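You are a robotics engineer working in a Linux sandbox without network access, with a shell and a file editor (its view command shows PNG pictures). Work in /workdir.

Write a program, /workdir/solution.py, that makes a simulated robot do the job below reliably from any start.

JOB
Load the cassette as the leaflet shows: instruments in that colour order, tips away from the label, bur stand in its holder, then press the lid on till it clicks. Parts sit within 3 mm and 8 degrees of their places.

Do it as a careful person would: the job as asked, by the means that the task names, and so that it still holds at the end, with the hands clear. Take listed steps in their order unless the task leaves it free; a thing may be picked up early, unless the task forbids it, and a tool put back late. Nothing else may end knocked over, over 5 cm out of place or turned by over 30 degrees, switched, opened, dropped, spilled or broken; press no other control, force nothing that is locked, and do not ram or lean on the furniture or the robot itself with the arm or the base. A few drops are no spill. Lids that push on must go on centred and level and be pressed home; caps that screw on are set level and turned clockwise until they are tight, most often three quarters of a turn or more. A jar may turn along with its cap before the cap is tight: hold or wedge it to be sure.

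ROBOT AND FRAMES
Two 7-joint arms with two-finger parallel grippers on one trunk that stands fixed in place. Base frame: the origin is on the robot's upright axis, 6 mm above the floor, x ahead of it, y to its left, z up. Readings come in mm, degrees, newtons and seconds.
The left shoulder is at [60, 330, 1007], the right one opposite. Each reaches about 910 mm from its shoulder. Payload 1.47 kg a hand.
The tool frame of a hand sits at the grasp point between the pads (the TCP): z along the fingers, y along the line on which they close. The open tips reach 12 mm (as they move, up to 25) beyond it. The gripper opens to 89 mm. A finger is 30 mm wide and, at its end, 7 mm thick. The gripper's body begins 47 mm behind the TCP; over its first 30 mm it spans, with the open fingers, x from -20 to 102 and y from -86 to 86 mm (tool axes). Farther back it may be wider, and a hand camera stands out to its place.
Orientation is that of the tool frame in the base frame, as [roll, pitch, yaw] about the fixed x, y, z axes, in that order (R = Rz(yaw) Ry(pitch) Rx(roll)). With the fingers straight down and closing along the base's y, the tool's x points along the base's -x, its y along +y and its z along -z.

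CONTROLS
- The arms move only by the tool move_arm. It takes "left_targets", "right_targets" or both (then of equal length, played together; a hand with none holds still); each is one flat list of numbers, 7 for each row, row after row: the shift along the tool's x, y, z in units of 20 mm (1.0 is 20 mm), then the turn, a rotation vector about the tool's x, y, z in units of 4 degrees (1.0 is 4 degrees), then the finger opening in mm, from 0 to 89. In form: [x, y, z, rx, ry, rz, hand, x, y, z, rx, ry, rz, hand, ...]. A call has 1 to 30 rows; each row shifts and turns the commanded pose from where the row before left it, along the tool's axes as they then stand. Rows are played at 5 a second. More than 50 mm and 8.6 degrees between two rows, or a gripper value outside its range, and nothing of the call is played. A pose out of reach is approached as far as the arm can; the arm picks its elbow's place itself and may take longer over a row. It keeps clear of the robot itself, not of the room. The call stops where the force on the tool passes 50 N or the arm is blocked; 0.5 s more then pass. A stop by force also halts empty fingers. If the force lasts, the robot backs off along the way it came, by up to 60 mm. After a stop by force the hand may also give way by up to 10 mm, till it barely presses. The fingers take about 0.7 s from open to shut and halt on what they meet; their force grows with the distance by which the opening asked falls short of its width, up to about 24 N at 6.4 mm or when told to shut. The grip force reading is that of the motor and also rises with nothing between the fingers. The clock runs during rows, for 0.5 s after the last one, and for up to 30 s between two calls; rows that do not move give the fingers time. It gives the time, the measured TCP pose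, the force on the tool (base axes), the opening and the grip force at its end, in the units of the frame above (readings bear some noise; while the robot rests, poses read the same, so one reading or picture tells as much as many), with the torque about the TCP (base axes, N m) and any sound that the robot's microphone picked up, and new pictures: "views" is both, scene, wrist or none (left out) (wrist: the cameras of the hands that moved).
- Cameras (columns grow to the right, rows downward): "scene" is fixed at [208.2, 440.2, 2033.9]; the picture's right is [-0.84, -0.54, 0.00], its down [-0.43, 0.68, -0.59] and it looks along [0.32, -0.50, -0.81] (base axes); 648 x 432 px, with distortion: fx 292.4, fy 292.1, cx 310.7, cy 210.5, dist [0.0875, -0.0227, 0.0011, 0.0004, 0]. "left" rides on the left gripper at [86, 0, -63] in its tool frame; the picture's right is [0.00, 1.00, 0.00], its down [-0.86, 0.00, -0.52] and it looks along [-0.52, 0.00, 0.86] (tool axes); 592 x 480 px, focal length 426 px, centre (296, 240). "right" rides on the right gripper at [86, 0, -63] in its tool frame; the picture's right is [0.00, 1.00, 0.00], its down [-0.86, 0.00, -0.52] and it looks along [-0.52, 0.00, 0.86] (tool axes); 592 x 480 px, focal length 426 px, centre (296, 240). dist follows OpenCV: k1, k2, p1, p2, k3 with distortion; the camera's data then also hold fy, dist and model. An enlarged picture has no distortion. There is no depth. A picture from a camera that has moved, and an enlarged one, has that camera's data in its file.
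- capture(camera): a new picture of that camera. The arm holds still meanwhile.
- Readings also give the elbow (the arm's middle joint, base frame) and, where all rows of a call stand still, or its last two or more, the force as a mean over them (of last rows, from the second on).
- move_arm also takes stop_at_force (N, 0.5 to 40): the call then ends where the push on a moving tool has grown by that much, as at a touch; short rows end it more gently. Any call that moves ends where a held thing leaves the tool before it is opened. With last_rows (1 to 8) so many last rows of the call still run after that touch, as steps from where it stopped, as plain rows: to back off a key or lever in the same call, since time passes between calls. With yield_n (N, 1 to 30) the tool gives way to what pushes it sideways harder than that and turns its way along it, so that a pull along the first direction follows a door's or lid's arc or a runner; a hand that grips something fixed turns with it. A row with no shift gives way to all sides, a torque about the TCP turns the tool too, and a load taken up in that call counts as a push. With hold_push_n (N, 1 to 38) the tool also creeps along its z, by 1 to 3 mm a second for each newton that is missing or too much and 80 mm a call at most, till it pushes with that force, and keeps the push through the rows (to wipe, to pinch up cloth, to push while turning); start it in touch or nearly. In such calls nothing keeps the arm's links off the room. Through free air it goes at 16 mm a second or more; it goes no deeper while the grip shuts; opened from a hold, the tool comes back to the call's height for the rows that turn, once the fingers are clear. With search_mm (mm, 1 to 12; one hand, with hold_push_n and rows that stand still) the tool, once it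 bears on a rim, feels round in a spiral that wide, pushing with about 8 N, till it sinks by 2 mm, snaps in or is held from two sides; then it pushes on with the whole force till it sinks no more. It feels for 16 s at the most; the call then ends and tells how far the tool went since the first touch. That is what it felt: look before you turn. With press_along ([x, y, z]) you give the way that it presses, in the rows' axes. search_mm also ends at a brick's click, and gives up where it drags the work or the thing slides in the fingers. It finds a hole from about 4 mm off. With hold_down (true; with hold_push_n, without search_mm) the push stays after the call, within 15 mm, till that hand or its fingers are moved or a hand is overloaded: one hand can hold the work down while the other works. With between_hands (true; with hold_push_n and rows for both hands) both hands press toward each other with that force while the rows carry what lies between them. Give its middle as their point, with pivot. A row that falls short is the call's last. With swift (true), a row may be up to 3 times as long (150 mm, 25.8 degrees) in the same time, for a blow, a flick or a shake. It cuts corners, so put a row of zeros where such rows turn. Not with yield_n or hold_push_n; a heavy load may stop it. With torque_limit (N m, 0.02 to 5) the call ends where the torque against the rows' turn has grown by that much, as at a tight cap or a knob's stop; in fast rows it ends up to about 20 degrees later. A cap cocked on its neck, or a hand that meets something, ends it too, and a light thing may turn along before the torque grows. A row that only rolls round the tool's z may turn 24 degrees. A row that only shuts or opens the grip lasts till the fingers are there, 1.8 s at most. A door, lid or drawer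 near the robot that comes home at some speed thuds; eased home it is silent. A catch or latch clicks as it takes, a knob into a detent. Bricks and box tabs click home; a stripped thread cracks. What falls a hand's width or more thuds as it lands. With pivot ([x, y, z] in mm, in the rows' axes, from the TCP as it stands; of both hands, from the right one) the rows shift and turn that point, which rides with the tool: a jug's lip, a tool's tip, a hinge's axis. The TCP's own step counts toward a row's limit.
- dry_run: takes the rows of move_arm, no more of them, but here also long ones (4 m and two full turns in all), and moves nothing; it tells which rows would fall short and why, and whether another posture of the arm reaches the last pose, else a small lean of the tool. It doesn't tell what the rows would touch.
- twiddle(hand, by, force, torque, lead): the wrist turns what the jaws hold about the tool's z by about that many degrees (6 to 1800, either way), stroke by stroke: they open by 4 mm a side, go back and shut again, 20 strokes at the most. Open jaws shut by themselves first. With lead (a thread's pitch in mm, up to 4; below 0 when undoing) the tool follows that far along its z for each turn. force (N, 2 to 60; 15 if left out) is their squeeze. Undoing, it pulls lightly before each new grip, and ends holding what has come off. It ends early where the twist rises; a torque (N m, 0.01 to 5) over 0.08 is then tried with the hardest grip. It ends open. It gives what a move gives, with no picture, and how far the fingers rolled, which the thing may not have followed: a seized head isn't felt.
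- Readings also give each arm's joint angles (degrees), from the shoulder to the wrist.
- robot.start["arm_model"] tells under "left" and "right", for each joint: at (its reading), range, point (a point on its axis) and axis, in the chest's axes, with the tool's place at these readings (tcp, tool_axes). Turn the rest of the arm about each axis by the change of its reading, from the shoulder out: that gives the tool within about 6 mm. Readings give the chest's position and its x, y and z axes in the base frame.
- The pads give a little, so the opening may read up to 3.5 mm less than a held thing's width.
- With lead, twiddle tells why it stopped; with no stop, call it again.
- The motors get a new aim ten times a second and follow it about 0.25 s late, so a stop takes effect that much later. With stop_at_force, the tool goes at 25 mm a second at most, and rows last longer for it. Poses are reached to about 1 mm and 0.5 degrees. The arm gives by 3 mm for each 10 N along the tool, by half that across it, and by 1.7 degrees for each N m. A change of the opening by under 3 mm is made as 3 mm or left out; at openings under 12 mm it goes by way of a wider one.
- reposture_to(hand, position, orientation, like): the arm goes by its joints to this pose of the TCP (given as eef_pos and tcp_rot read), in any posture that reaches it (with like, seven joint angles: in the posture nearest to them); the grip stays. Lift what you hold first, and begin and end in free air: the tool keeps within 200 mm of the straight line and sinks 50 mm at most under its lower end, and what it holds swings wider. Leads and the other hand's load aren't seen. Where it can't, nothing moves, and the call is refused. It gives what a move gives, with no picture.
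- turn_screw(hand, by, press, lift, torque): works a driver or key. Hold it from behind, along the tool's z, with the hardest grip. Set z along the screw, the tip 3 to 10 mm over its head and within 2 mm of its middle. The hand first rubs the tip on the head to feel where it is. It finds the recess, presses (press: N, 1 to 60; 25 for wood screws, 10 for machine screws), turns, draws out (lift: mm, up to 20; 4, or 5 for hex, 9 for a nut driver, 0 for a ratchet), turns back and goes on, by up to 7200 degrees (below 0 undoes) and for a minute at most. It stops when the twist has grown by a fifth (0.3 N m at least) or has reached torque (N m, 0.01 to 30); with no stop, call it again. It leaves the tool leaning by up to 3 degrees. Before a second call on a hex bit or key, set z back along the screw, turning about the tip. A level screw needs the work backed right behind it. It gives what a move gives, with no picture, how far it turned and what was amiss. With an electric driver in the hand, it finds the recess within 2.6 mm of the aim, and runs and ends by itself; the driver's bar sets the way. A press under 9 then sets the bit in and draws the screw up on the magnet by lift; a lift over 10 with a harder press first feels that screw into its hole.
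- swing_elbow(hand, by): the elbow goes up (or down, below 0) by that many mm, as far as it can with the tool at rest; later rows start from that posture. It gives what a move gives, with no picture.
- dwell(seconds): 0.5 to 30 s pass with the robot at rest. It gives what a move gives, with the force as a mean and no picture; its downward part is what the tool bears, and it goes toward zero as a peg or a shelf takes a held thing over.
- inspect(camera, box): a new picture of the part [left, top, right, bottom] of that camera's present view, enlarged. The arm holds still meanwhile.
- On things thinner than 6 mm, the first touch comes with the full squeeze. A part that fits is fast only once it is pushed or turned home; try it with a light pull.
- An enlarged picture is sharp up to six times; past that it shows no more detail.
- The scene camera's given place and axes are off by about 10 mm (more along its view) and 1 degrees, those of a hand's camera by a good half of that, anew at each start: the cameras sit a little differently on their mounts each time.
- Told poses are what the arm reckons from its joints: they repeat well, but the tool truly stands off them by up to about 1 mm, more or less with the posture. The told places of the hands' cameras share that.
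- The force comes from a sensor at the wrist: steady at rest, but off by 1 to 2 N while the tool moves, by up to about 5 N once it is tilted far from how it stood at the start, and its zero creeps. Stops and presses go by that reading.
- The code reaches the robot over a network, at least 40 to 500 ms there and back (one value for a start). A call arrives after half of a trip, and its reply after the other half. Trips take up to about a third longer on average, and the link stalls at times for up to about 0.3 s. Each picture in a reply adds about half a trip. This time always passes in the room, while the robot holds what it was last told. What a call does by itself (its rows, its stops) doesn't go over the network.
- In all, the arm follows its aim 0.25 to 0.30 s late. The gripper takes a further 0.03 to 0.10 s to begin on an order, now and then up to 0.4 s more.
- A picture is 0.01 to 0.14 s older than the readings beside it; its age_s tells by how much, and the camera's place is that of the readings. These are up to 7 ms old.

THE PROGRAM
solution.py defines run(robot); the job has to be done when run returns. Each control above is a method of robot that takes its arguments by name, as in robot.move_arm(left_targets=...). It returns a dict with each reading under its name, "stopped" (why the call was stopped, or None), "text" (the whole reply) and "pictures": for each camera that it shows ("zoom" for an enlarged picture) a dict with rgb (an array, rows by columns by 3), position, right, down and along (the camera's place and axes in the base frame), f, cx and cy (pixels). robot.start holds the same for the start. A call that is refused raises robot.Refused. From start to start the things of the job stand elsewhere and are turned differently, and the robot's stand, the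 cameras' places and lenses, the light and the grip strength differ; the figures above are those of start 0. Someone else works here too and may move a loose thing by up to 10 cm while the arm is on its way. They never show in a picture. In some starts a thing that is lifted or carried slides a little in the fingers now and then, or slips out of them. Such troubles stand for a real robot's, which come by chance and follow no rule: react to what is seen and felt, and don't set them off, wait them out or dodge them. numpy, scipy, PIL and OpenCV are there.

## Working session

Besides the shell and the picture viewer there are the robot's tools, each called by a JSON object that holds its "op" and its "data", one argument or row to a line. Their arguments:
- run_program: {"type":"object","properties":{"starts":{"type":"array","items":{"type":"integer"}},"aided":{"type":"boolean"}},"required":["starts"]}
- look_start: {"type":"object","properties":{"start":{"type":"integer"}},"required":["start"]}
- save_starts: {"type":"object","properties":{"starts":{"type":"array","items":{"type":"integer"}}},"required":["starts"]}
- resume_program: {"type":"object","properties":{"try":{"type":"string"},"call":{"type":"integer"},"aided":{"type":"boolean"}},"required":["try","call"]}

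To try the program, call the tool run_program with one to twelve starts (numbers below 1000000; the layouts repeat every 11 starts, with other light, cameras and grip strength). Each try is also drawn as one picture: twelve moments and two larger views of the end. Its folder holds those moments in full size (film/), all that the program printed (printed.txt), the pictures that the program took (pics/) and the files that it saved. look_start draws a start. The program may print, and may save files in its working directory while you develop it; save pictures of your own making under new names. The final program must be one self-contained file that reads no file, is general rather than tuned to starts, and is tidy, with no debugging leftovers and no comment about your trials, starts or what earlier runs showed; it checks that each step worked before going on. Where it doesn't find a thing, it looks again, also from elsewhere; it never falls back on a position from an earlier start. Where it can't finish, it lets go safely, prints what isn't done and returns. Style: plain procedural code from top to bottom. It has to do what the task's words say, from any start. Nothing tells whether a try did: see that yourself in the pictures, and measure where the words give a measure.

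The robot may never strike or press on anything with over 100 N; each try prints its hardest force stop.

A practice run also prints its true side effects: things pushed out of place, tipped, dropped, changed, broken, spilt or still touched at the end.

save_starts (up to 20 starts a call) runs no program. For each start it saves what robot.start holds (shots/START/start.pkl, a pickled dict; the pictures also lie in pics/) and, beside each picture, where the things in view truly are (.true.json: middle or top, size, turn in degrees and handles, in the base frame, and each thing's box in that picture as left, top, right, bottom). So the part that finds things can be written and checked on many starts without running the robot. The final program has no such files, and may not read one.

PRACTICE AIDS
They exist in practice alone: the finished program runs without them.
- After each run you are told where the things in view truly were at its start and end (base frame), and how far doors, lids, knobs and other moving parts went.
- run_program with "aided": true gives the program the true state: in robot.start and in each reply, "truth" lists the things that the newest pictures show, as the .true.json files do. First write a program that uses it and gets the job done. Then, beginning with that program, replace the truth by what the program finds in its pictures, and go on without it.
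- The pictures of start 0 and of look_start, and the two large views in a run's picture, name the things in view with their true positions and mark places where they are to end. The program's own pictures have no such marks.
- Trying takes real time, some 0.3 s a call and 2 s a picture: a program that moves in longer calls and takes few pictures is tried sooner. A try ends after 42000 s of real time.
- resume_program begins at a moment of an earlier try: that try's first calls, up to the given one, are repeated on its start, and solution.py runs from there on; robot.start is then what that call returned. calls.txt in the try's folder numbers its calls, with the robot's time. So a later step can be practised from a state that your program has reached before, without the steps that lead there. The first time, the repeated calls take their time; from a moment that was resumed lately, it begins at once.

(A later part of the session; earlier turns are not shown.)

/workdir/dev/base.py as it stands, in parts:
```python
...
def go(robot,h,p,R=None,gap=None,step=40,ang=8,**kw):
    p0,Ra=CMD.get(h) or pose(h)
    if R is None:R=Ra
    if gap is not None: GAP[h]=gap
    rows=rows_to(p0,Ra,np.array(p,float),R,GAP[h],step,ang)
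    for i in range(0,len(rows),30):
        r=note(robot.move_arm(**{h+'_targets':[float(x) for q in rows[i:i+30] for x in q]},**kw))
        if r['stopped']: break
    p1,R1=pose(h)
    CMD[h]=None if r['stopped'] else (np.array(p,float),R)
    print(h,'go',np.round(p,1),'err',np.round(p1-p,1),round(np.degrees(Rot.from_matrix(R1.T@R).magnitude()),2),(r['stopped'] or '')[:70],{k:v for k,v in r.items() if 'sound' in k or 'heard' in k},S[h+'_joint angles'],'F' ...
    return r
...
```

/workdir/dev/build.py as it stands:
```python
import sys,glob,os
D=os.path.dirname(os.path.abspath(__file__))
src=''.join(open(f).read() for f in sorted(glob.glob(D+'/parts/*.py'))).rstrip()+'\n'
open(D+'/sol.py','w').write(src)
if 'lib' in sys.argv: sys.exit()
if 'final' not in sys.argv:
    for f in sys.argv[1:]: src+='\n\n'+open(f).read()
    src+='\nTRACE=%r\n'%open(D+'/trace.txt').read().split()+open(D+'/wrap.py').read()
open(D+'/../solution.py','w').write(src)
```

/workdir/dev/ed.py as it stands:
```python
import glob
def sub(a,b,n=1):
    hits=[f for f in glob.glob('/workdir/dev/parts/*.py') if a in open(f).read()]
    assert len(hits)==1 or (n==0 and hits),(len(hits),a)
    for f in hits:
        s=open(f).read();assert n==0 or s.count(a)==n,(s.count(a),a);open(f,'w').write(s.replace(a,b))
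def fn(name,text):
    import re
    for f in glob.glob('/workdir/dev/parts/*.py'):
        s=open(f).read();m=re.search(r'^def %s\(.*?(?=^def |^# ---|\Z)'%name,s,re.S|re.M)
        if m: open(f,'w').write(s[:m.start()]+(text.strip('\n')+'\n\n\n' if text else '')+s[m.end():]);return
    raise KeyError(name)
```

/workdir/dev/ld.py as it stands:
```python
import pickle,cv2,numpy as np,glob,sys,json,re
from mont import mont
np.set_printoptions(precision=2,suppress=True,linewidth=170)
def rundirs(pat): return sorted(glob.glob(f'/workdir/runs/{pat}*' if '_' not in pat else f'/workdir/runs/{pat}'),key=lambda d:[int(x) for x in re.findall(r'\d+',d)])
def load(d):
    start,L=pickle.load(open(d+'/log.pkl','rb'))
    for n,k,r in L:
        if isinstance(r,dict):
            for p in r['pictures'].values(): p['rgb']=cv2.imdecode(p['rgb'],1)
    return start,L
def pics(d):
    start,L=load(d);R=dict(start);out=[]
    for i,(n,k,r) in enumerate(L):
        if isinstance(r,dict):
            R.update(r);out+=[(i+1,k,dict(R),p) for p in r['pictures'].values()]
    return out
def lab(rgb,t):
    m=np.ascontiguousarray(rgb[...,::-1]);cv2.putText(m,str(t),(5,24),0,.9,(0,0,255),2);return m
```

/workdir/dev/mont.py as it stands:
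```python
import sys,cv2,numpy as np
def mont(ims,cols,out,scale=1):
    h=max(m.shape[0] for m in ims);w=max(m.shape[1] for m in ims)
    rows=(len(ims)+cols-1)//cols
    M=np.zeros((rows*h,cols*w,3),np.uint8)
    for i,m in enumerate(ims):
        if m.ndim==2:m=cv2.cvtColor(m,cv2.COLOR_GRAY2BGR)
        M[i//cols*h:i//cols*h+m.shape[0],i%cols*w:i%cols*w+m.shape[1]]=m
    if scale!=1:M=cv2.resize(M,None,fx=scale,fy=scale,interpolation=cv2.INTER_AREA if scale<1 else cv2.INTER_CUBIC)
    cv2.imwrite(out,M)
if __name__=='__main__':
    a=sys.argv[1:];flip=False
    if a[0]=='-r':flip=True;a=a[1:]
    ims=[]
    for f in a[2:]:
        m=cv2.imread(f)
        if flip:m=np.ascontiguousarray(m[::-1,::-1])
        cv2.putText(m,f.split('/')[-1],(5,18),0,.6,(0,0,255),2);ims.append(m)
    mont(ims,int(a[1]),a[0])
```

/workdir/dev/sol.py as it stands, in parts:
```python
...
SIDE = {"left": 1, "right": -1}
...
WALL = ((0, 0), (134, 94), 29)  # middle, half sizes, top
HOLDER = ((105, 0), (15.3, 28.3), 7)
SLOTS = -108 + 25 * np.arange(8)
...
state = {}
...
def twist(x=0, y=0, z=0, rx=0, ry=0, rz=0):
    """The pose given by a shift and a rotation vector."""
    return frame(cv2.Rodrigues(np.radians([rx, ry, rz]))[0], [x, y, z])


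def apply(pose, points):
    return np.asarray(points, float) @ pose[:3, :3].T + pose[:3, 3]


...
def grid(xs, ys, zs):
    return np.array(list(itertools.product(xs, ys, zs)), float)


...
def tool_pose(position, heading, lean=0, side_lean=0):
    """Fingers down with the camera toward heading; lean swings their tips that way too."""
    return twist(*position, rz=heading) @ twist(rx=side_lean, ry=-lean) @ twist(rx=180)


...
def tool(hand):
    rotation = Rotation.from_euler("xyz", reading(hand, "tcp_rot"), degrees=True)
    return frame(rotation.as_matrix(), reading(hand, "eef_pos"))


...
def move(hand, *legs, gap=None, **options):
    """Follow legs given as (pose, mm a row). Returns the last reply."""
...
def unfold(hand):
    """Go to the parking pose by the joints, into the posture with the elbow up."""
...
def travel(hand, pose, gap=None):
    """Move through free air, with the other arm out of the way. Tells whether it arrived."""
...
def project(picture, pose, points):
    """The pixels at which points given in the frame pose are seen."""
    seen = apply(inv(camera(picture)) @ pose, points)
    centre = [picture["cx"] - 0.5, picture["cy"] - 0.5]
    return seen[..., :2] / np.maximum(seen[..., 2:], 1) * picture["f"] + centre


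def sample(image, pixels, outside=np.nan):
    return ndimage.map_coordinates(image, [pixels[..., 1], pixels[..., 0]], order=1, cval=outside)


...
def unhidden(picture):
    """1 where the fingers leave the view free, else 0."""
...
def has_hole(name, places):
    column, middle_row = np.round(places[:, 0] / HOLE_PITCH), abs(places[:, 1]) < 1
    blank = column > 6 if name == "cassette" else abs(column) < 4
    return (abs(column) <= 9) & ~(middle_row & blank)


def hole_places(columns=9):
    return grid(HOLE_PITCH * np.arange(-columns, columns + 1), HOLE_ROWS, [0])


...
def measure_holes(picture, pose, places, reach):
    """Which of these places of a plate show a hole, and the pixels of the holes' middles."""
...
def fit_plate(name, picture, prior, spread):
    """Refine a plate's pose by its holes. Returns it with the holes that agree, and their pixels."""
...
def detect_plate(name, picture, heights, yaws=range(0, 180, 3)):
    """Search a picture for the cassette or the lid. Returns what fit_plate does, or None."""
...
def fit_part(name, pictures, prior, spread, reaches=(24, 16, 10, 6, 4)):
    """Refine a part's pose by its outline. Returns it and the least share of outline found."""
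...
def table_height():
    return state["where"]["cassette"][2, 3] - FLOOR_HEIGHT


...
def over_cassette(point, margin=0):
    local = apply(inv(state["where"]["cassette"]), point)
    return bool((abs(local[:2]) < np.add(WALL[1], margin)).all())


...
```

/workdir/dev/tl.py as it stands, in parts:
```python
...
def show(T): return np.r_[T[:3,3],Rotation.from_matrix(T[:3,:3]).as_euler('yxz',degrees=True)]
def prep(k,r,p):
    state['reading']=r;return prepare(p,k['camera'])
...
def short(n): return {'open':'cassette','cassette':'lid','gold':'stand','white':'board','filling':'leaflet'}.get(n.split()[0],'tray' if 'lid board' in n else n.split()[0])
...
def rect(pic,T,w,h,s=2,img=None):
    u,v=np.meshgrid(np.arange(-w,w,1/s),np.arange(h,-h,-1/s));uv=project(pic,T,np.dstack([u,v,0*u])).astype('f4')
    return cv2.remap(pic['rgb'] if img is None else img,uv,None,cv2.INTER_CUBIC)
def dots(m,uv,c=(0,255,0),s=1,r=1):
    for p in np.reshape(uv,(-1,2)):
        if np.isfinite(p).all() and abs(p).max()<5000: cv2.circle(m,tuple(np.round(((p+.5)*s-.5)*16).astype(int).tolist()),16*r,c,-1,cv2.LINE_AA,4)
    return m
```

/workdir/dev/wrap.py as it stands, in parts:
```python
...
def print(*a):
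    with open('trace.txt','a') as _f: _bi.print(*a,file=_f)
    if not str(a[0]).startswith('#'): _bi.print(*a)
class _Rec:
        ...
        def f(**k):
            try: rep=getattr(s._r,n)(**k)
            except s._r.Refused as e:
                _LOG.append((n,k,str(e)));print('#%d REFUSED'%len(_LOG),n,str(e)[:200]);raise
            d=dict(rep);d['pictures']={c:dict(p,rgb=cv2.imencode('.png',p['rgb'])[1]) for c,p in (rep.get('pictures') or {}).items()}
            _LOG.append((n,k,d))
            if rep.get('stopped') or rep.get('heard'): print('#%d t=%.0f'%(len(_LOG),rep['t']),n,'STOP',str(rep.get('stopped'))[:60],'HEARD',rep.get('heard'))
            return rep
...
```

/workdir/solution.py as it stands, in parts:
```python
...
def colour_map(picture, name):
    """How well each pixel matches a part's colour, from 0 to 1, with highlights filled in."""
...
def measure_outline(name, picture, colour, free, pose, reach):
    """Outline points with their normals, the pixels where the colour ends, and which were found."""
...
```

```bash
cd /workdir/dev; cat > t5.py <<'E'
from tl import *
d=rundirs('009')[0]
P=pics(d);S=pickle.load(open(d+'/state.pkl','rb'));state.update(S)
print([p[0] for p in P][-16:])
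ims=[]
for c,k,r,p in P:
    if c in (265,267,269,271,273) or (c>262 and len(ims)<4 and k['camera']!='scene'):
        pic=prep(k,r,p);C=state['where']['cassette']
        pose,holes,px=fit_plate('cassette',pic,C,np.array([3,3,.3,.02,.02,1]))
        pl=hole_places(16);f,px2=measure_holes(pic,pose,pl,2)
        st=~has_hole('cassette',pl)&f
        print(c,len(holes),f.sum(),pl[st][:,:2].tolist(),show(inv(C)@pose))
        m=lab(pic['rgb'],c);dots(m,px2[f&~st],r=2);dots(m,px2[st],(0,0,255),r=3);ims.append(m)
mont(ims[:4],2,'/tmp/a.png')
E
python3 t5.py
```

```text
[255, 261, 263, 265, 267, 269, 271, 273, 275, 277, 280, 282, 284, 287, 290, 292]
263 18 21 [[175.0, 68.0]] [-0.01 -0.01  0.05 -0.   -0.    0.  ]
265 49 50 [[200.0, 0.0]] [ 0.02 -0.13 -0.03 -0.   -0.   -0.01]
267 49 50 [[150.0, -45.0], [150.0, 0.0]] [ 0.29 -0.09  0.11 -0.   -0.   -0.03]
269 46 47 [[187.5, 45.0]] [ 0.39 -0.2   0.02 -0.   -0.   -0.  ]
271 55 57 [[87.5, 0.0], [187.5, 45.0]] [ 0.16 -0.54 -0.08 -0.    0.    0.02]
273 42 44 [[-137.5, 45.0]] [ 0.33 -0.21  0.05 -0.   -0.    0.01]
```

View /tmp/a.png

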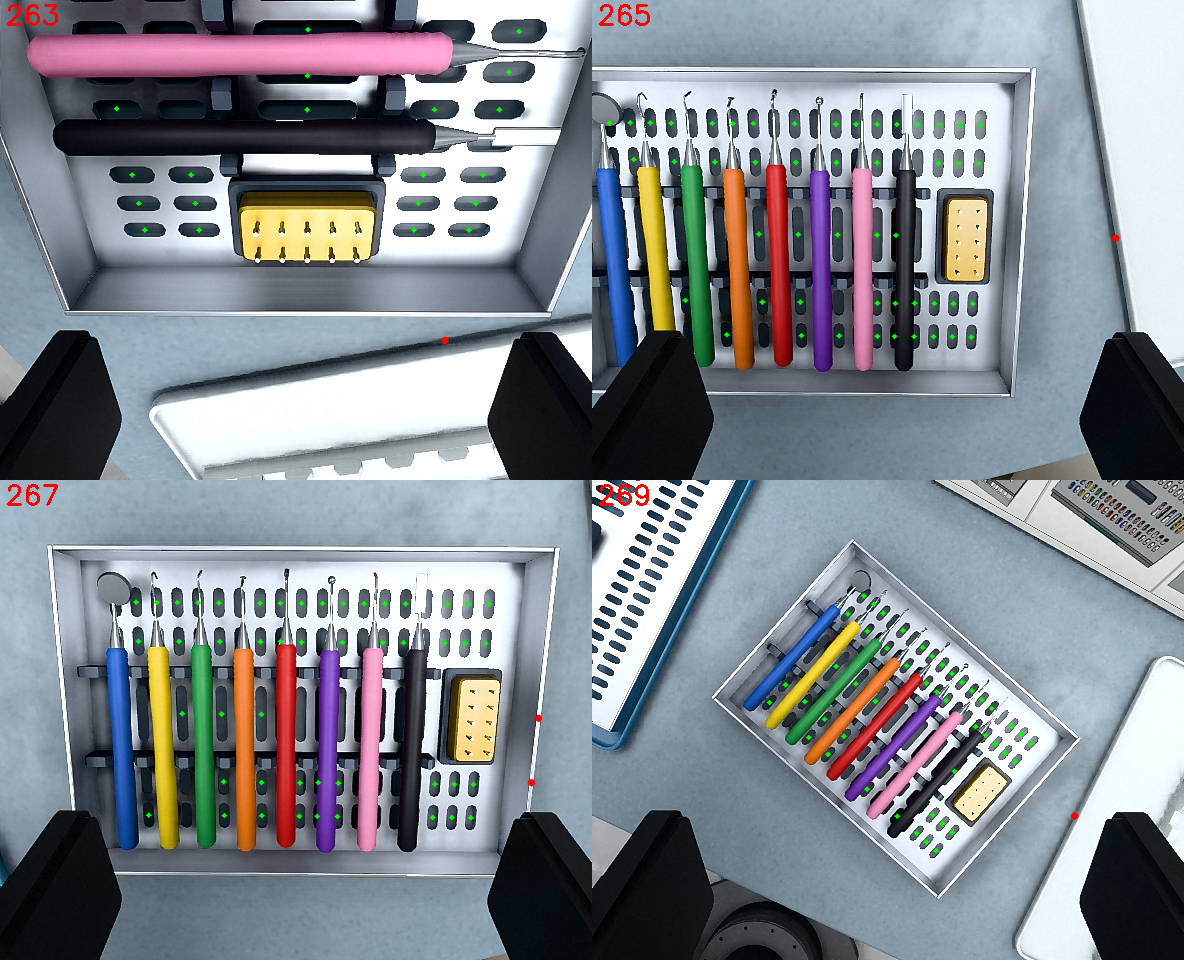

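```bash
cd /workdir/dev; cat > t5.py <<'E'
from tl import *
def rim_shares(picture,pose):
    free=unhidden(picture);out=[]
    offsets=np.linspace(-4,4,17)
    for turn in (0,180,90,270):
        half,other=WALL[1] if turn%180==0 else WALL[1][::-1]
        pts=grid(half+.4+offsets,np.linspace(-other+5,other-5,40),[WALL[2]]).reshape(17,40,3)
        px=project(picture,pose@twist(rz=turn),pts)
        vis=(sample(free,px,0)>.5).all(0)
        g=sample(picture['grey'],px)[:,vis]
        ridge=np.minimum(g[4:-4]-np.minimum(g[:-8],g[1:-7]),g[4:-4]-np.minimum(g[8:],g[7:-1]))
        out.append(np.median(ridge,axis=1).max() if vis.sum()>=8 else np.nan)
    return np.array(out)
d=rundirs('009')[0]
P=pics(d);S=pickle.load(open(d+'/state.pkl','rb'));state.update(S)
for c,k,r,p in P[::2]:
    if k['camera']=='scene' or 'box' in k: continue
    pic=prep(k,r,p);C=state['where']['cassette']
    pose,holes,px=fit_plate('cassette',pic,C,np.array([3,3,.3,.02,.02,1]))
    if len(holes)<9: continue
    print(c,len(holes),rim_shares(pic,pose).round(),'|',rim_shares(pic,pose@twist(12.5,23)).round(),rim_shares(pic,pose@twist(-12.5,-23)).round())
state['mount']={h:np.eye(4) for h in SIDE}
for d in rundirs('008'):
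  for c,k,r,p in pics(d):
    if k['camera']=='scene' or 'box' in k: continue
    pic=prep(k,r,p);s=detect_plate('cassette',pic,np.arange(730,770,12))
    if s:
        pose=s[0];print(d[-2:],c,len(s[1]),rim_shares(pic,pose).round(),'|',rim_shares(pic,pose@twist(12.5,23)).round(),rim_shares(pic,pose@twist(-12.5,-23)).round());break
E
python3 t5.py
```

```text
4 91 [97. 51. 90. 45.] | [nan -1. -1.  2.] [-0. -3.  1. -0.]
9 92 [106.  95. 101.  39.] | [-1. -0. -0. -1.] [ 1. -1.  1. -0.]
13 92 [87. 96. 90. 46.] | [nan  1. -1. -0.] [-2. -0.  1. -0.]
17 22 [ nan  59.  nan 109.] | [nan  2. nan -1.] [nan -0. nan -1.]
25 92 [116.  99.  71.  44.] | [-0. -0. -0. -2.] [ 0. nan  0. -1.]
29 92 [nan nan 91. 32.] | [nan  0.  0.  1.] [ 2. nan -0. -2.]
33 17 [57. nan nan  3.] | [-4. nan nan -4.] [ 2. nan nan -0.]
45 87 [65. nan 22.  3.] | [-2. -1. -1. -2.] [ 2. nan -0. nan]
61 44 [nan 91. nan 53.] | [nan -1. nan -3.] [nan  0. nan -0.]
73 15 [nan 87. nan nan] | [nan  0. nan nan] [nan -0. nan nan]
81 27 [nan 84. nan 47.] | [nan  0. nan  0.] [nan -0. nan  0.]
93 46 [nan 53. nan 39.] | [nan -1. nan -0.] [nan -0. nan -0.]
105 18 [nan 48. nan nan] | [nan -0. nan nan] [nan -0. nan nan]
113 28 [nan 76. nan 46.] | [nan -1. nan -1.] [nan -0. nan -0.]
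129 43 [nan nan nan 40.] | [nan nan nan -0.] [nan nan nan -0.]
141 23 [nan nan nan nan] | [nan  0. nan nan] [nan nan  1. nan]
149 33 [nan nan nan 47.] | [nan  0. nan -1.] [nan nan nan -0.]
165 31 [34. nan nan 34.] | [-3. nan nan -0.] [-2. nan nan -0.]
177 22 [nan nan nan nan] | [nan nan nan -0.] [nan nan nan nan]
185 28 [nan nan nan 41.] | [nan nan nan -1.] [-6. nan nan  0.]
201 20 [50. nan nan 33.] | [-2. nan nan -1.] [-2. nan nan  0.]
213 18 [-0. nan nan nan] | [-1. nan nan -5.] [-0. nan nan nan]
223 18 [90. nan nan 37.] | [-0. nan nan -0.] [ 2. nan -3. nan]
255 15 [-0. nan nan nan] | [ -1.  nan  nan -12.] [32. nan nan nan]
263 18 [77. nan nan 56.] | [-2. nan nan -2.] [  0.  nan -18.  nan]
267 49 [99. 95. 86. 51.] | [-0. -0. -1. -1.] [-0. -2. -1. -0.]
271 55 [73. 66. 57. 79.] | [-1. -4. -1. -1.] [-2. -1. -0. -1.]
275 52 [68. 82. 13. nan] | [-2. -7. -2. -1.] [-4. -1. -0. nan]
280 31 [nan  2. nan  2.] | [nan -1. nan -1.] [ nan  -6. -11.  -1.]
t0 6 92 [60. 13. 57. 65.] | [-1. -5. -1. -1.] [-7. -1. -5. -5.]
t1 6 89 [43. 37. 37. 67.] | [-1. -4. -2. -7.] [-7. -1. -2. -1.]
t3 6 91 [92. 54. 92. 42.] | [nan -1. -1.  2.] [-0. -3.  0. -1.]
t4 6 91 [67. 45. 57. 47.] | [ 0. -2. -1. -0.] [-3. -6. -1. -1.]
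t5 6 92 [64. 40. 55. 28.] | [-2. -4. -1. -0.] [-7. -1. -2. -1.]
t6 6 91 [30. 67. 69. 36.] | [-1. -5. -1. -0.] [-2. -1.  0. -1.]
t7 6 92 [68. 37. 48. 56.] | [-1. -3. -1.  1.] [-4. -2. -1. -0.]
t8 6 92 [82. 25. 59. 65.] | [-1. -4. -1. -1.] [-6. -1. -3. -1.]
t9 6 92 [60. 32. 62. 24.] | [-2. -4. -1.  0.] [-5. -1. -1. -1.]
10 6 92 [30. 68. 65. 24.] | [-0. -6. -0. -2.] [-4. -1. -3. -1.]
13 6 92 [81. 56. 63. 31.] | [-2. -6. -1.  0.] [-13.  -1.  -2.  -1.]
```

```bash
cd /workdir/dev; cat > t5.py <<'E'
from tl import *
d=rundirs('009')[0]
P=pics(d);S=pickle.load(open(d+'/state.pkl','rb'));state.update(S)
ims=[]
for c,k,r,p in P:
    if c not in (7,11,13,23,25,201,221,223,247,249,261,263): continue
    pic=prep(k,r,p);C=state['where']['cassette']
    pose,holes,px=fit_plate('cassette',pic,C,np.array([3,3,.3,.02,.02,1]))
    T=pose@twist(105,0,7);s=6
    m=lab(rect(pic,T,25,38,s),c)
    for hx,hy in((15.3,28.3),(13,26)): cv2.rectangle(m,(int((25-hx)*s),int((38-hy)*s)),(int((25+hx)*s),int((38+hy)*s)),(0,255,0),1)
    ims.append(m)
    t={short(t['name']):t for t in r['truth']}
    if 'stand' in t and c>210: print(c,t['stand'],apply(inv(pose),t['stand']['centre']),show(pose),t.get('cassette',{}).get('centre'))
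mont(ims,4,'/tmp/a.png',.9)
E
python3 t5.py
```

```text
221 {'name': 'gold bur stand', 'centre': [660.0, -191.0, 769.0], 'size': [24.0, 50.0, 25.0], 'yaw': 70.0, 'tilt': 0, 'foot_top_z': [756.0, 781.0]} [103.23   1.02  15.35] [ 695.71  -94.14  753.65    0.     -0.   -110.81] [696.0, -94.0, 766.0]
223 {'name': 'gold bur stand', 'centre': [660.0, -191.0, 769.0], 'size': [24.0, 50.0, 25.0], 'yaw': 70.0, 'tilt': 0, 'foot_top_z': [756.0, 781.0]} [103.57   1.19  14.94] [ 695.65  -93.76  754.06    0.     -0.   -110.79] [696.0, -94.0, 766.0]
247 {'name': 'gold bur stand', 'centre': [659.0, -192.0, 769.0], 'size': [24.0, 50.0, 25.0], 'yaw': 69.0, 'tilt': 0, 'foot_top_z': [756.0, 781.0]} [104.68   0.59  15.06] [ 695.5   -93.89  753.94    0.     -0.   -110.73] [696.0, -94.0, 766.0]
249 {'name': 'gold bur stand', 'centre': [659.0, -192.0, 769.0], 'size': [24.0, 50.0, 25.0], 'yaw': 69.0, 'tilt': 0, 'foot_top_z': [756.0, 781.0]} [104.73   0.93  15.09] [ 695.34  -93.77  753.91    0.     -0.   -110.81] [696.0, -94.0, 766.0]
261 {'name': 'gold bur stand', 'centre': [659.0, -191.0, 769.0], 'size': [24.0, 50.0, 25.0], 'yaw': 69.0, 'tilt': 0, 'foot_top_z': [756.0, 781.0]} [104.     0.44  15.01] [ 695.49  -93.61  753.99   -0.     -0.   -110.78] [696.0, -94.0, 766.0]
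263 {'name': 'gold bur stand', 'centre': [659.0, -191.0, 769.0], 'size': [24.0, 50.0, 25.0], 'yaw': 69.0, 'tilt': 0, 'foot_top_z': [756.0, 781.0]} [103.72   0.45  14.85] [ 695.41  -93.88  754.14   -0.     -0.   -110.8 ] [696.0, -94.0, 766.0]
```

View /tmp/a.png

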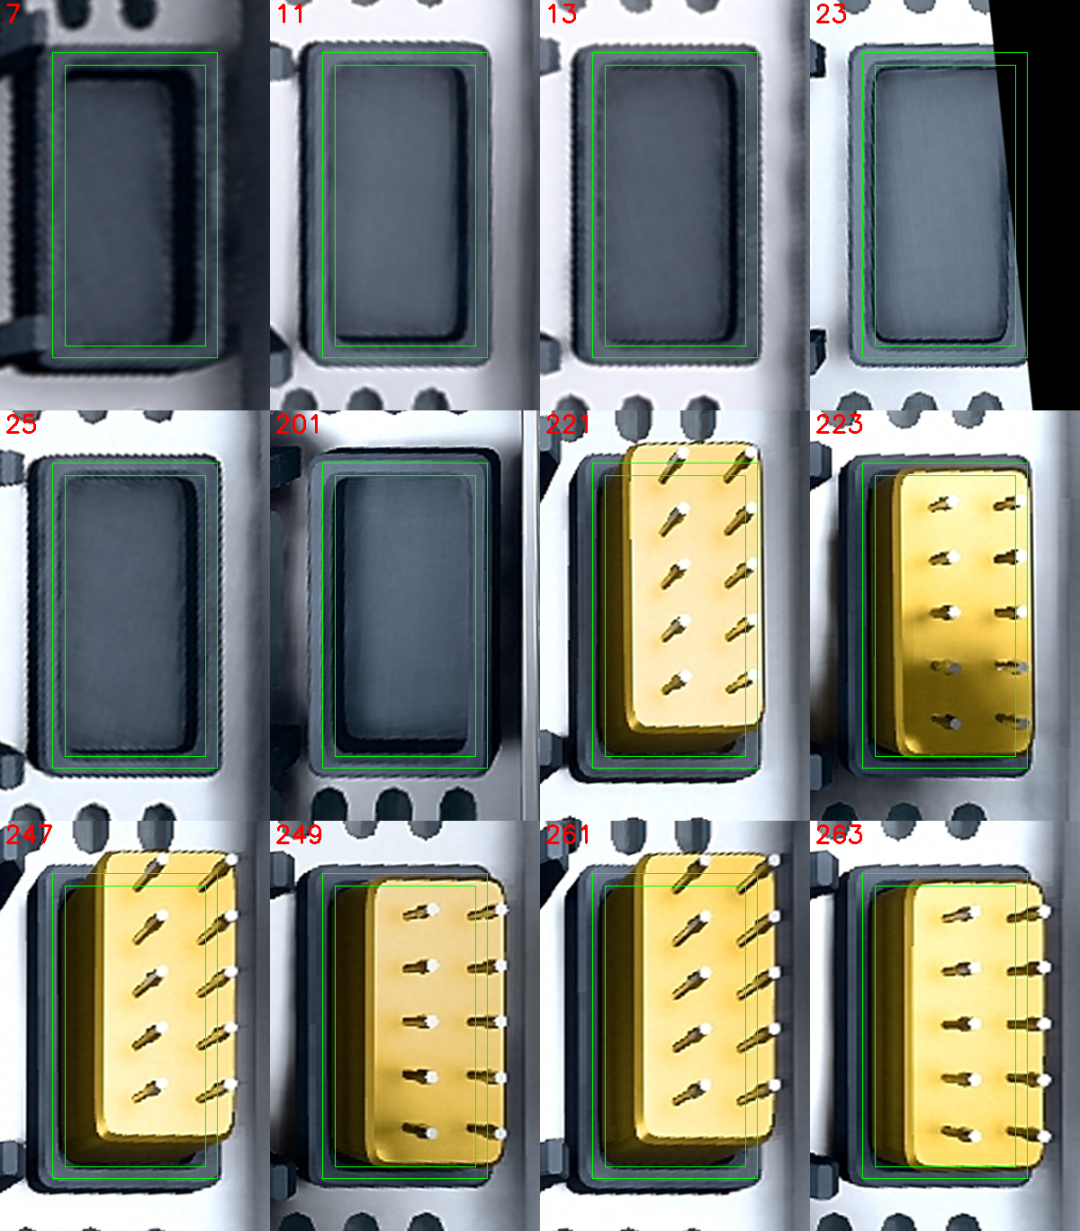

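```bash
cd /workdir/dev; python3 - <<'E'
from ed import *
sub("HOLDER = ((105, 0), (15.3, 28.3), 7)","HOLDER = ((104, 0), (14.5, 27.5), 7)")
E
cat > t6.py <<'E'
from tl import *
for d in rundirs(sys.argv[1]):
  P={p[0]:p[1:] for p in pics(d)};S=pickle.load(open(d+'/state.pkl','rb'));state.update(S);C=S['where']['cassette']
  for l in open(d+'/trace.txt'):
    w=l.split()
    if len(w)>2 and w[1]=='examine' and w[2]!='lid':
        c=int(w[0][1:]);n=w[2];cs=[k for k in P if k<=c][-2:]
        pp=[prep(*P[k]) for k in cs];t={short(t['name']):t for t in P[cs[1]][1]['truth']}.get(n)
        if not t: continue
        T=twist(*t['centre'],rz=t['yaw'])@twist(z=-12.5*(n=='stand'))
        spread = np.array([20, 20, 20, 0.5, 0.5, 20] if n == "stand" else [20, 20, 20, 20, 0.01, 20])
        pose,sh=fit_part(n,pp,T,spread)
        print(c,n,t['size'],'%.2f'%sh,show(inv(T)@pose),show(inv(C)@pose)[:3] if over_cassette(pose[:3,3]) else pose[2,3]-table_height())
E
python3 t6.py 009
```

```text
49 blue [20.0, 14.0, 167.0] 0.96 [-0.31 -0.16  0.61 -0.    0.07  0.02] 19.515923619817613
63 blue [20.0, 14.0, 167.0] 0.95 [ 0.07 -1.1   1.26  0.    0.27 -0.16] [-107.96   -0.85   14.17]
67 yellow [12.0, 13.0, 167.0] 0.96 [-0.34 -0.12  1.09 -0.    0.19  0.05] 19.990787658035742
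81 yellow [12.0, 13.0, 167.0] 0.88 [ 0.19 -1.06  2.04  0.    0.45 -0.17] [-82.33   2.45  14.94]
95 yellow [12.0, 13.0, 167.0] 0.90 [ 0.3  -0.83  1.25  0.    0.16 -0.19] [-83.37   0.11  14.16]
99 green [12.0, 13.0, 167.0] 0.96 [ 0.01 -0.84  0.87  0.    0.22 -0.04] 19.772104644541855
113 green [12.0, 13.0, 167.0] 0.79 [-0.19 -0.54  0.92  0.    0.04 -0.12] [-58.6    1.44  13.82]
117 orange [12.0, 12.0, 165.0] 0.96 [-0.08  0.7   0.41 -0.    0.28  0.09] 20.30932743360529
131 orange [12.0, 12.0, 165.0] 0.90 [ 0.24  1.07  1.51  0.    0.67 -0.01] [-33.33  -0.35  15.42]
135 red [12.0, 12.0, 164.0] 0.97 [ 0.04  1.61  0.06  0.    0.31 -0.33] 19.962346760353284
149 red [12.0, 12.0, 164.0] 0.92 [ 0.14  1.39  0.48 -0.    0.23  0.24] [-8.51  1.94 14.38]
153 purple [12.0, 12.0, 164.0] 0.94 [-0.4   1.28  0.31  0.    0.32 -0.35] 20.20956408513473
167 purple [12.0, 12.0, 164.0] 0.92 [-0.11  0.37  0.09  0.    0.18 -0.15] [16.65 -1.19 13.99]
171 pink [12.0, 12.0, 167.0] 0.93 [ 0.28 -0.17  0.48 -0.    0.26  0.02] 20.385718149112108
185 pink [12.0, 12.0, 167.0] 0.83 [ 0.41 -0.33  0.58 -0.    0.41  0.12] [42.08  0.09 14.48]
189 black [12.0, 12.0, 167.0] 0.91 [ 0.19 -0.13  0.54 -0.    0.29  0.15] 20.44011682432142
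203 black [12.0, 12.0, 167.0] 0.65 [ 0.7  -0.73  1.63  0.    0.96 -0.02] [68.01 -0.21 15.53]
207 stand [24.0, 50.0, 25.0] 0.87 [-0.47 -0.38  0.75 -1.29 -0.73  0.45] 5.151137533753854
223 stand [24.0, 50.0, 25.0] 0.82 [-0.27  0.16 -0.71 -0.56 -3.36  1.85] [103.62   1.22   1.69]
249 stand [24.0, 50.0, 25.0] 0.78 [-0.34 -0.73 -1.01 -0.41 -3.36  2.06] [104.99   1.53   1.4 ]
263 stand [24.0, 50.0, 25.0] 0.76 [-0.34 -0.26 -0.79 -0.06 -1.6   1.19] [104.04   0.7    1.61]
```

```bash
cd /workdir/dev; cat > t7.py <<'E'
from tl import *
d=rundirs('009')[0]
P={p[0]:p[1:] for p in pics(d)};S=pickle.load(open(d+'/state.pkl','rb'));state.update(S);C=S['where']['cassette']
ims=[]
for H in (14,15,16,17):
  sol.STAND_SIZE=(24,50,H)
  for c in (207,223,249,263):
        n='stand';cs=[k for k in P if k<=c][-2:]
        pp=[prep(*P[k]) for k in cs];t={short(t['name']):t for t in P[cs[1]][1]['truth']}.get(n)
        T=twist(*t['centre'],rz=t['yaw'])@twist(z=-12.5*(n=='stand'))
        pose,sh=fit_part(n,pp,T,np.array([20,20,20,.02,.02,20]))
        print(H,c,'%.2f'%sh,show(inv(T)@pose),show(inv(C)@pose) if over_cassette(pose[:3,3]) else pose[2,3]-table_height())
        if H==16 and c<250:
          for p in pp:
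            pts,nr,px,f=measure_outline(n,p,colour_map(p,n),unhidden(p),pose,4);u,v=project(p,pose,[0,0,8]).astype(int);o=np.array([max(u-110,0),max(v-70,0)])
            m=cv2.resize(p['rgb'][o[1]:o[1]+140,o[0]:o[0]+220,::-1],None,fx=2.5,fy=2.5,interpolation=cv2.INTER_CUBIC)
            dots(m,project(p,pose,pts)-o,(255,0,0),2.5);dots(m,px[f]-o,(0,0,255),2.5);ims.append(m)
mont(ims,2,'/tmp/a.png')
E
python3 t7.py
cat > rp.py <<'E'
"replay a log through the run's own solution.py"
from ld import *
import importlib.util,os
def replay(d,hook=None,src=None,upto=10**9):
    start,L=load(d)
    s=open(src or d+'/solution.py').read().split('\nTRACE=')[0];G={};exec(compile(s,'sol','exec'),G)
    class Done(BaseException): pass
    class R:
        class Refused(Exception): pass
        i=0
        def __getattr__(s,n):
            def f(**k):
                if R.i>=min(len(L),upto): raise Done
                m,kk,r=L[R.i];R.i+=1;assert m==n,(R.i,m,n)
                if not isinstance(r,dict): raise R.Refused(r)
                return r
            return f
    R.start=start
    if hook: hook(G,R)
    try: G['run'](R())
    except Done: pass
    return G
E
cat > t8.py <<'E'
from rp import *
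def hook(G,R):
    def wrapf(name):
        f=G[name]
        def w(*a,**k):
            if name=='set_gap':
                h=a[0];e0=np.linalg.inv(G['state']['aim'][h])@G['tool'](h);t0=G['tool'](h)
            if name=='lower': G['_p']=a[2]@a[3];h=a[1];e=np.linalg.inv(G['state']['aim'][h])@G['tool'](h);print(R.i,'above',a[0],e[:3,3],G['turn_of'](e))
            r=f(*a,**k)
            if name=='set_gap' and a[1]==0:
                e=np.linalg.inv(G['state']['aim'][h])@G['tool'](h);print(R.i,'grip',h,e0[:3,3],e[:3,3],G['turn_of'](e),'slack %.0f'%G['slack'](h,t0))
            elif name=='set_gap':
                e0=np.linalg.inv(G['_p'])@t0;e=np.linalg.inv(G['_p'])@G['tool'](h);print(R.i,'release',e0[:3,3],e[:3,3],G['turn_of'](e),G['reading'](h,'ft_force'),'slack %.0f'%G['slack'](h,t0))
            return r
        G[name]=w
    for n in('set_gap','lower'): wrapf(n)
replay(rundirs('009')[0],hook,upto=262)
E
python3 t8.py
```

```text
14 207 0.78 [-0.21 -0.16  3.3  -0.03  0.01 -0.01] 7.704082316792096
14 223 0.80 [-0.04  0.71  1.89 -0.   -0.01  0.02] [ 103.4     0.67    4.3    -0.     -0.01 -179.18]
14 249 0.74 [-0.07 -0.29  1.53 -0.   -0.01 -0.02] [104.71   1.09   3.94  -0.    -0.01 179.78]
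14 263 0.74 [-0.15 -0.04  1.51 -0.   -0.01  0.13] [103.85   0.48   3.91  -0.    -0.01 179.93]
15 207 0.84 [-0.37 -0.19  2.15 -0.02  0.    0.05] 6.549472432756602
15 223 0.81 [-0.06  0.7   0.86 -0.   -0.01  0.04] [ 103.42    0.68    3.27   -0.     -0.01 -179.16]
15 249 0.74 [-0.07 -0.25  0.54 -0.   -0.01 -0.02] [104.71   1.05   2.94  -0.    -0.01 179.78]
15 263 0.74 [-0.14 -0.01  0.52 -0.   -0.01  0.13] [103.85   0.45   2.92  -0.    -0.01 179.93]
16 207 0.90 [-0.55 -0.25  0.96 -0.01 -0.    0.13] 5.360929256762802
16 223 0.80 [-0.05  0.72 -0.12 -0.   -0.01  0.04] [ 103.41    0.66    2.28   -0.     -0.01 -179.16]
16 249 0.74 [-0.09 -0.29 -0.5  -0.   -0.01 -0.04] [104.73   1.09   1.91  -0.    -0.01 179.76]
16 263 0.74 [-0.16 -0.03 -0.51 -0.   -0.01  0.1 ] [103.86   0.48   1.89  -0.    -0.01 179.9 ]
17 207 0.89 [-0.71 -0.3  -0.22  0.   -0.01  0.24] 4.182262149207986
17 223 0.80 [-0.06  0.7  -1.14 -0.   -0.01  0.03] [ 103.42    0.68    1.26   -0.     -0.01 -179.17]
17 249 0.74 [-0.06 -0.24 -1.45 -0.   -0.01 -0.02] [104.7    1.04   0.95  -0.    -0.01 179.78]
17 263 0.74 [-0.16 -0.02 -1.5  -0.   -0.01  0.13] [103.86   0.46   0.9   -0.    -0.01 179.93]
52 grip right [ 0.24 -0.09 -0.08] [ 0.24 -0.09 -0.08] [ 0.24 -0.06  0.09] slack 129
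55 above blue [-0.42 -0.16 -0.13] [0.23 0.02 0.17]
58 release [-0.67  0.06  0.34] [-0.67  0.06  0.34] [0.12 0.04 0.26] [0.  0.1 0.1] slack 22
70 grip right [-0.75  1.26 -1.47] [-0.55  1.26 -1.37] [-0.2  -0.37 -0.26] slack 103
73 above yellow [-0.02  0.22  0.16] [ 0.   -0.   -0.39]
76 release [ 1.06  0.36 -1.09] [ 1.06  0.36 -1.09] [0.   0.01 0.05] [0.  0.2 0. ] slack 36
84 grip right [-0.   -0.63 -0.39] [-0.01 -0.44  0.28] [-0.1   0.07 -0.3 ] slack 37
87 above yellow [-0.44  0.11 -0.21] [-0.2  -0.19 -0.34]
90 release [-0.22 -0.48 -0.97] [-0.22 -0.48 -0.97] [-0.2   0.01 -0.33] [0.  0.2 0.1] slack 36
102 grip right [-0.41  0.6   0.76] [-0.4   0.69  0.73] [-0.1   0.06 -0.06] slack 88
105 above green [ 0.   -0.65  0.91] [0.1  0.18 0.28]
108 release [ 0.7  -0.18  1.25] [ 0.74 -0.12  1.13] [0.1  0.17 0.24] [0.1 0.3 0.4] slack 53
120 grip right [-0.15 -1.1  -0.31] [ 0.35 -1.07 -0.42] [-0.1   0.   -0.12] slack 283
123 above orange [-1.22  0.17  0.13] [ 0.    0.06 -0.23]
126 release [-0.66 -0.64 -0.75] [-0.56 -0.67 -0.75] [ 0.    0.07 -0.17] [-0.1  0.1  0.3] slack 55
138 grip right [-0.45  0.98 -0.56] [-0.45  0.94 -0.76] [ 0.3  -0.04 -0.13] slack 93
141 above red [ 1.1  -0.78 -0.04] [-0.1  -0.03 -0.19]
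144 release [ 1.77 -0.81 -0.48] [ 1.77 -0.81 -0.48] [-0.1  -0.04 -0.26] [-0.1  0.2  0.5] slack 69
156 grip right [-0.17 -1.92  0.95] [-0.26 -1.84  0.73] [ 0.1  -0.13 -0.03] slack 7
159 above purple [-1.43 -0.31  0.05] [ 0.1  -0.2   0.03]
162 release [-1.19  0.43  1.42] [-1.19  0.58  2.3 ] [ 0.   -0.2   0.04] [ 0.1 -0.3  0.8] slack 86
174 grip right [-0.66  1.81 -1.31] [-0.77  1.64 -1.58] [-0.2   0.29  0.15] slack 276
177 above pink [-1.24 -0.28 -0.42] [0.   0.04 0.14]
180 release [-0.46 -0.76 -1.22] [-0.46 -0.76 -1.22] [0.   0.07 0.26] [-0.1  0.5  0.4] slack 114
192 grip right [ 0.43 -0.23  0.53] [ 0.62 -0.14  1.34] [-0.1   0.03  0.05] slack 180
195 above black [0.17 0.17 0.23] [ 0.   -0.24  0.27]
198 release [0.43 0.25 0.2 ] [-0.64  0.24  0.2 ] [ 0.   -0.04 -0.14] [0.1 0.3 0.4] slack 126
210 grip right [-1.15  0.61  0.9 ] [-1.02  0.61  0.71] [ 0.02 -0.02  0.05] slack 12
213 above stand [ 0.07 -0.84  0.26] [0.19 0.1  0.1 ]
218 release [ 0.2   0.6  -0.77] [ 0.24  0.69 -0.87] [ 0.24 -0.   -0.35] [-0.2  0.6  0.6] slack 123
226 grip right [-0.2  -0.03  0.63] [ 0.33  0.23 -0.53] [-0.19 -0.16  0.24] slack 134
229 above stand [0.31 0.13 0.38] [-0.39  0.   -0.19]
244 release [ 1.14  1.33 -1.34] [ 0.37  0.98 -1.36] [-0.    0.1   0.02] [-0.1  0.3  0.9] slack 113
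252 grip right [-0.48 -0.66  0.44] [-0.44 -1.85  0.54] [ 0.22 -0.34 -0.  ] slack 125
255 above stand [-0.16 -1.81  0.33] [-0.09 -0.    0.19]
258 release [-0.31 -0.07 -2.38] [-1.2  -0.7  -2.55] [-0.09 -0.    0.25] [-0.2  0.2  0.6] slack 106
```

View /tmp/a.png

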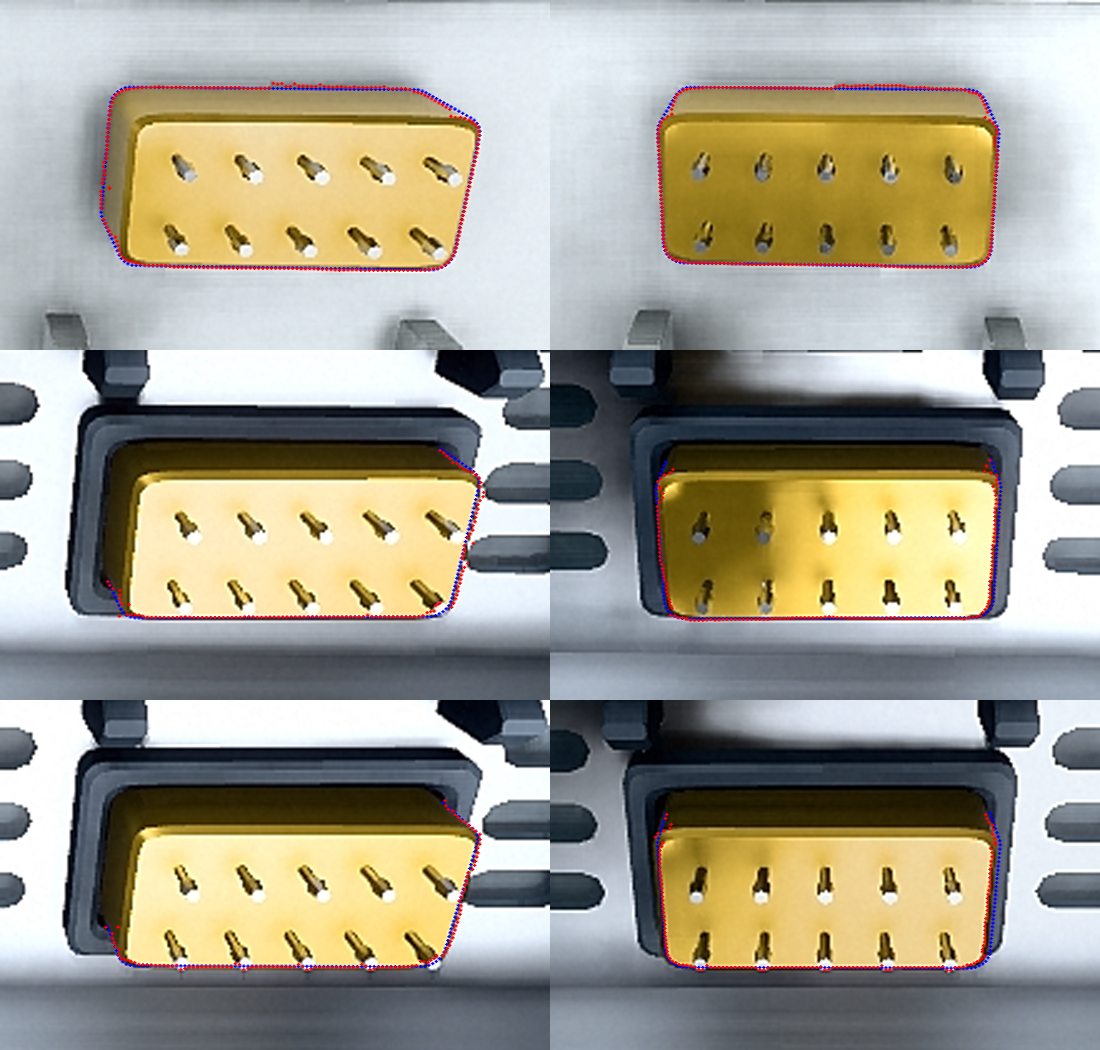

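```bash
cd /workdir/dev; cat > exp.py <<'E'
def do_job(remaining):
    for hand in SIDE: unfold(hand)
    rng=np.random.default_rng(0);h='right'
    f=lambda v:'(%4.1f %4.1f %4.1f)'%tuple(v)
    for i in range(12):
        P=tool_pose([rng.uniform(600,700),rng.uniform(-350,-100),900],rng.uniform(-120,120),rng.uniform(-10,10))
        travel(h,twist(z=30)@P,20);o=[]
        b=np.zeros(3)
        def go(z,step,**k):
            move(h,(twist(*b)@twist(z=z)@P,step),**k);e=tool(h)[:3,3]-P[:3,3]-[0,0,z];o.append(f(e));return e
        if i<6:
            e=go(9,4,stop_at_force=4)
            for _ in range(3):
                b-=e;e=go(9,4)
            go(4,1,stop_at_force=3);go(0,1,stop_at_force=3)
        else:
            for z in (14,9,6,4,2,0):
                e=go(z,2,stop_at_force=4);b[:2]-=e[:2]*.8
        print(*o)
    raise RuntimeError('x')
E
python3 build.py exp.py
```

```text
(no output)
```

{"op": "run_program", "data": {
  "starts": [3],
  "aided": true
}}

```text
start 3: the program ran to its end; ended at 160 s after 89 calls; force stops 0; side effects: none; picture: runs/010_start3/film.png
truly, at the start (base frame, mm): open instrument cassette middle [696.0, -94.0, 766.0], turned -111.0 degrees; blue mouth mirror middle [697.0, -398.0, 768.0], turned 174.0 degrees; yellow dental probe middle [605.0, -389.0, 768.0], turned -6.0 degrees; green gum probe middle [759.0, -405.0, 768.0], turned 174.0 degrees; orange spoon excavator middle [543.0, -381.0, 769.0], turned 174.0 degrees; red filling plugger middle [636.0, -393.0, 769.0], turned -6.0 degrees; purple ball burnisher middle [728.0, -403.0, 769.0], turned -6.0 degrees; pink hand scaler middle [574.0, -385.0, 769.0], turned 174.0 degrees; black cement spatula middle [667.0, -395.0, 769.0],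 turned 174.0 degrees; gold bur stand middle [803.0, -409.0, 766.0], turned -6.0 degrees; cassette lid middle [736.0, 234.0, 768.0], turned -6.0 degrees; white instrument board middle [675.0, -396.0, 760.0], turned -96.0 degrees
truly, at the end (base frame, mm): open instrument cassette middle [696.0, -94.0, 766.0], turned -111.0 degrees; blue mouth mirror middle [697.0, -398.0, 768.0], turned 174.0 degrees; yellow dental probe middle [605.0, -389.0, 768.0], turned -6.0 degrees; green gum probe middle [759.0, -405.0, 768.0], turned 174.0 degrees; orange spoon excavator middle [543.0, -381.0, 769.0], turned 174.0 degrees; red filling plugger middle [636.0, -393.0, 769.0], turned -6.0 degrees; purple ball burnisher middle [728.0, -403.0, 769.0], turned -6.0 degrees; pink hand scaler middle [574.0, -385.0, 769.0], turned 174.0 degrees; black cement spatula middle [667.0, -395.0, 769.0], turned 174.0 degrees; gold bur stand middle [803.0, -409.0, 766.0], turned -6.0 degrees; cassette lid middle [736.0, 234.0, 768.0], turned -6.0 degrees; white instrument board middle [675.0, -396.0, 760.0], turned -96.0 degrees; teal t-shirt middle [846.0, 615.0, 751.0], its own corners (two of the hem, then the upper outer ends) [[586.0, 433.0, 751.0], [587.0, 798.0, 752.0], [974.0, 889.0, 752.0], [972.0, 340.0, 752.0]], the middle of its top edge [1070.0, 614.0, 751.0], 100% lying open
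( 0.1 -0.3 -0.5) ( 0.1 -0.3 -0.5) (-0.4  0.8  0.7) ( 0.0 -0.4 -0.4) ( 0.2 -0.2  0.0) ( 1.0  0.4 -0.4)
( 0.8 -0.3 -0.6) ( 0.1  0.9 -0.5) (-0.1 -0.6  0.9) (-0.6  0.3 -0.5) (-0.3  0.4 -0.4) (-0.6  0.1  0.1)
( 0.2 -0.3 -0.6) ( 0.2  0.2  0.0) (-0.4 -0.2  1.0) (-0.3  0.0 -0.1) ( 0.2  0.3  0.1) (-0.8 -0.7 -0.8)
(-0.1 -0.3 -0.5) (-0.2 -0.3 -0.5) ( 0.6  0.0  0.6) (-0.3 -0.7 -0.3) (-0.0 -0.2  0.0) (-0.1  0.2 -0.2)
( 0.2 -0.6 -0.1) (-0.3  0.5 -0.1) ( 0.3 -0.7  0.3) (-0.2  0.2  0.2) (-0.3  0.2 -0.4) (-0.2  0.2 -0.3)
(-0.4 -0.1 -0.3) (-0.4 -0.1  0.0) ( 0.6  0.4 -0.1) (-0.4 -0.4  0.1) ( 0.1 -0.3  0.5) ( 0.4 -0.2  0.1)
( 0.1  0.7 -0.8) (-0.2 -0.3 -0.5) (-0.0 -0.0 -0.9) (-0.0  0.1 -0.5) ( 0.1  0.1 -0.9) ( 0.1  0.3 -0.5)
( 0.2  0.4 -0.6) ( 0.2  0.2 -0.3) (-0.4 -0.2 -0.8) (-0.3 -0.3 -0.5) (-0.2 -0.0 -0.7) ( 0.0  0.2 -1.0)
(-0.5  0.2 -1.3) (-0.1  0.3 -1.7) (-0.1  0.4 -1.8) ( 0.6 -0.3 -1.4) ( 0.2 -0.6 -0.8) (-0.3  0.7 -0.9)
(-0.2  0.7 -1.9) ( 0.0 -0.1 -1.1) ( 0.3 -0.1 -1.1) (-0.1 -0.1 -1.5) ( 0.1  0.2 -1.8) (-0.9 -0.4 -2.0)
(-0.4  0.5 -2.3) ( 0.1  0.4 -2.8) (-0.6 -0.7 -2.1) (-0.3  0.7 -2.5) ( 0.3 -0.6 -2.8) (-0.1  0.4 -2.8)
(-0.3  0.7 -2.3) ( 0.1 -0.2 -2.3) (-0.2  0.0 -2.5) ( 0.0  0.1 -3.0) ( 0.3  0.2 -2.4) (-0.5 -0.3 -2.7)
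Stopped: x. Not done: the black instrument, the blue instrument, the green instrument, the orange instrument, the pink instrument, the purple instrument, the red instrument, the yellow instrument, the bur stand, the lid.
END t 160.1 calls 89 cpu 1
```

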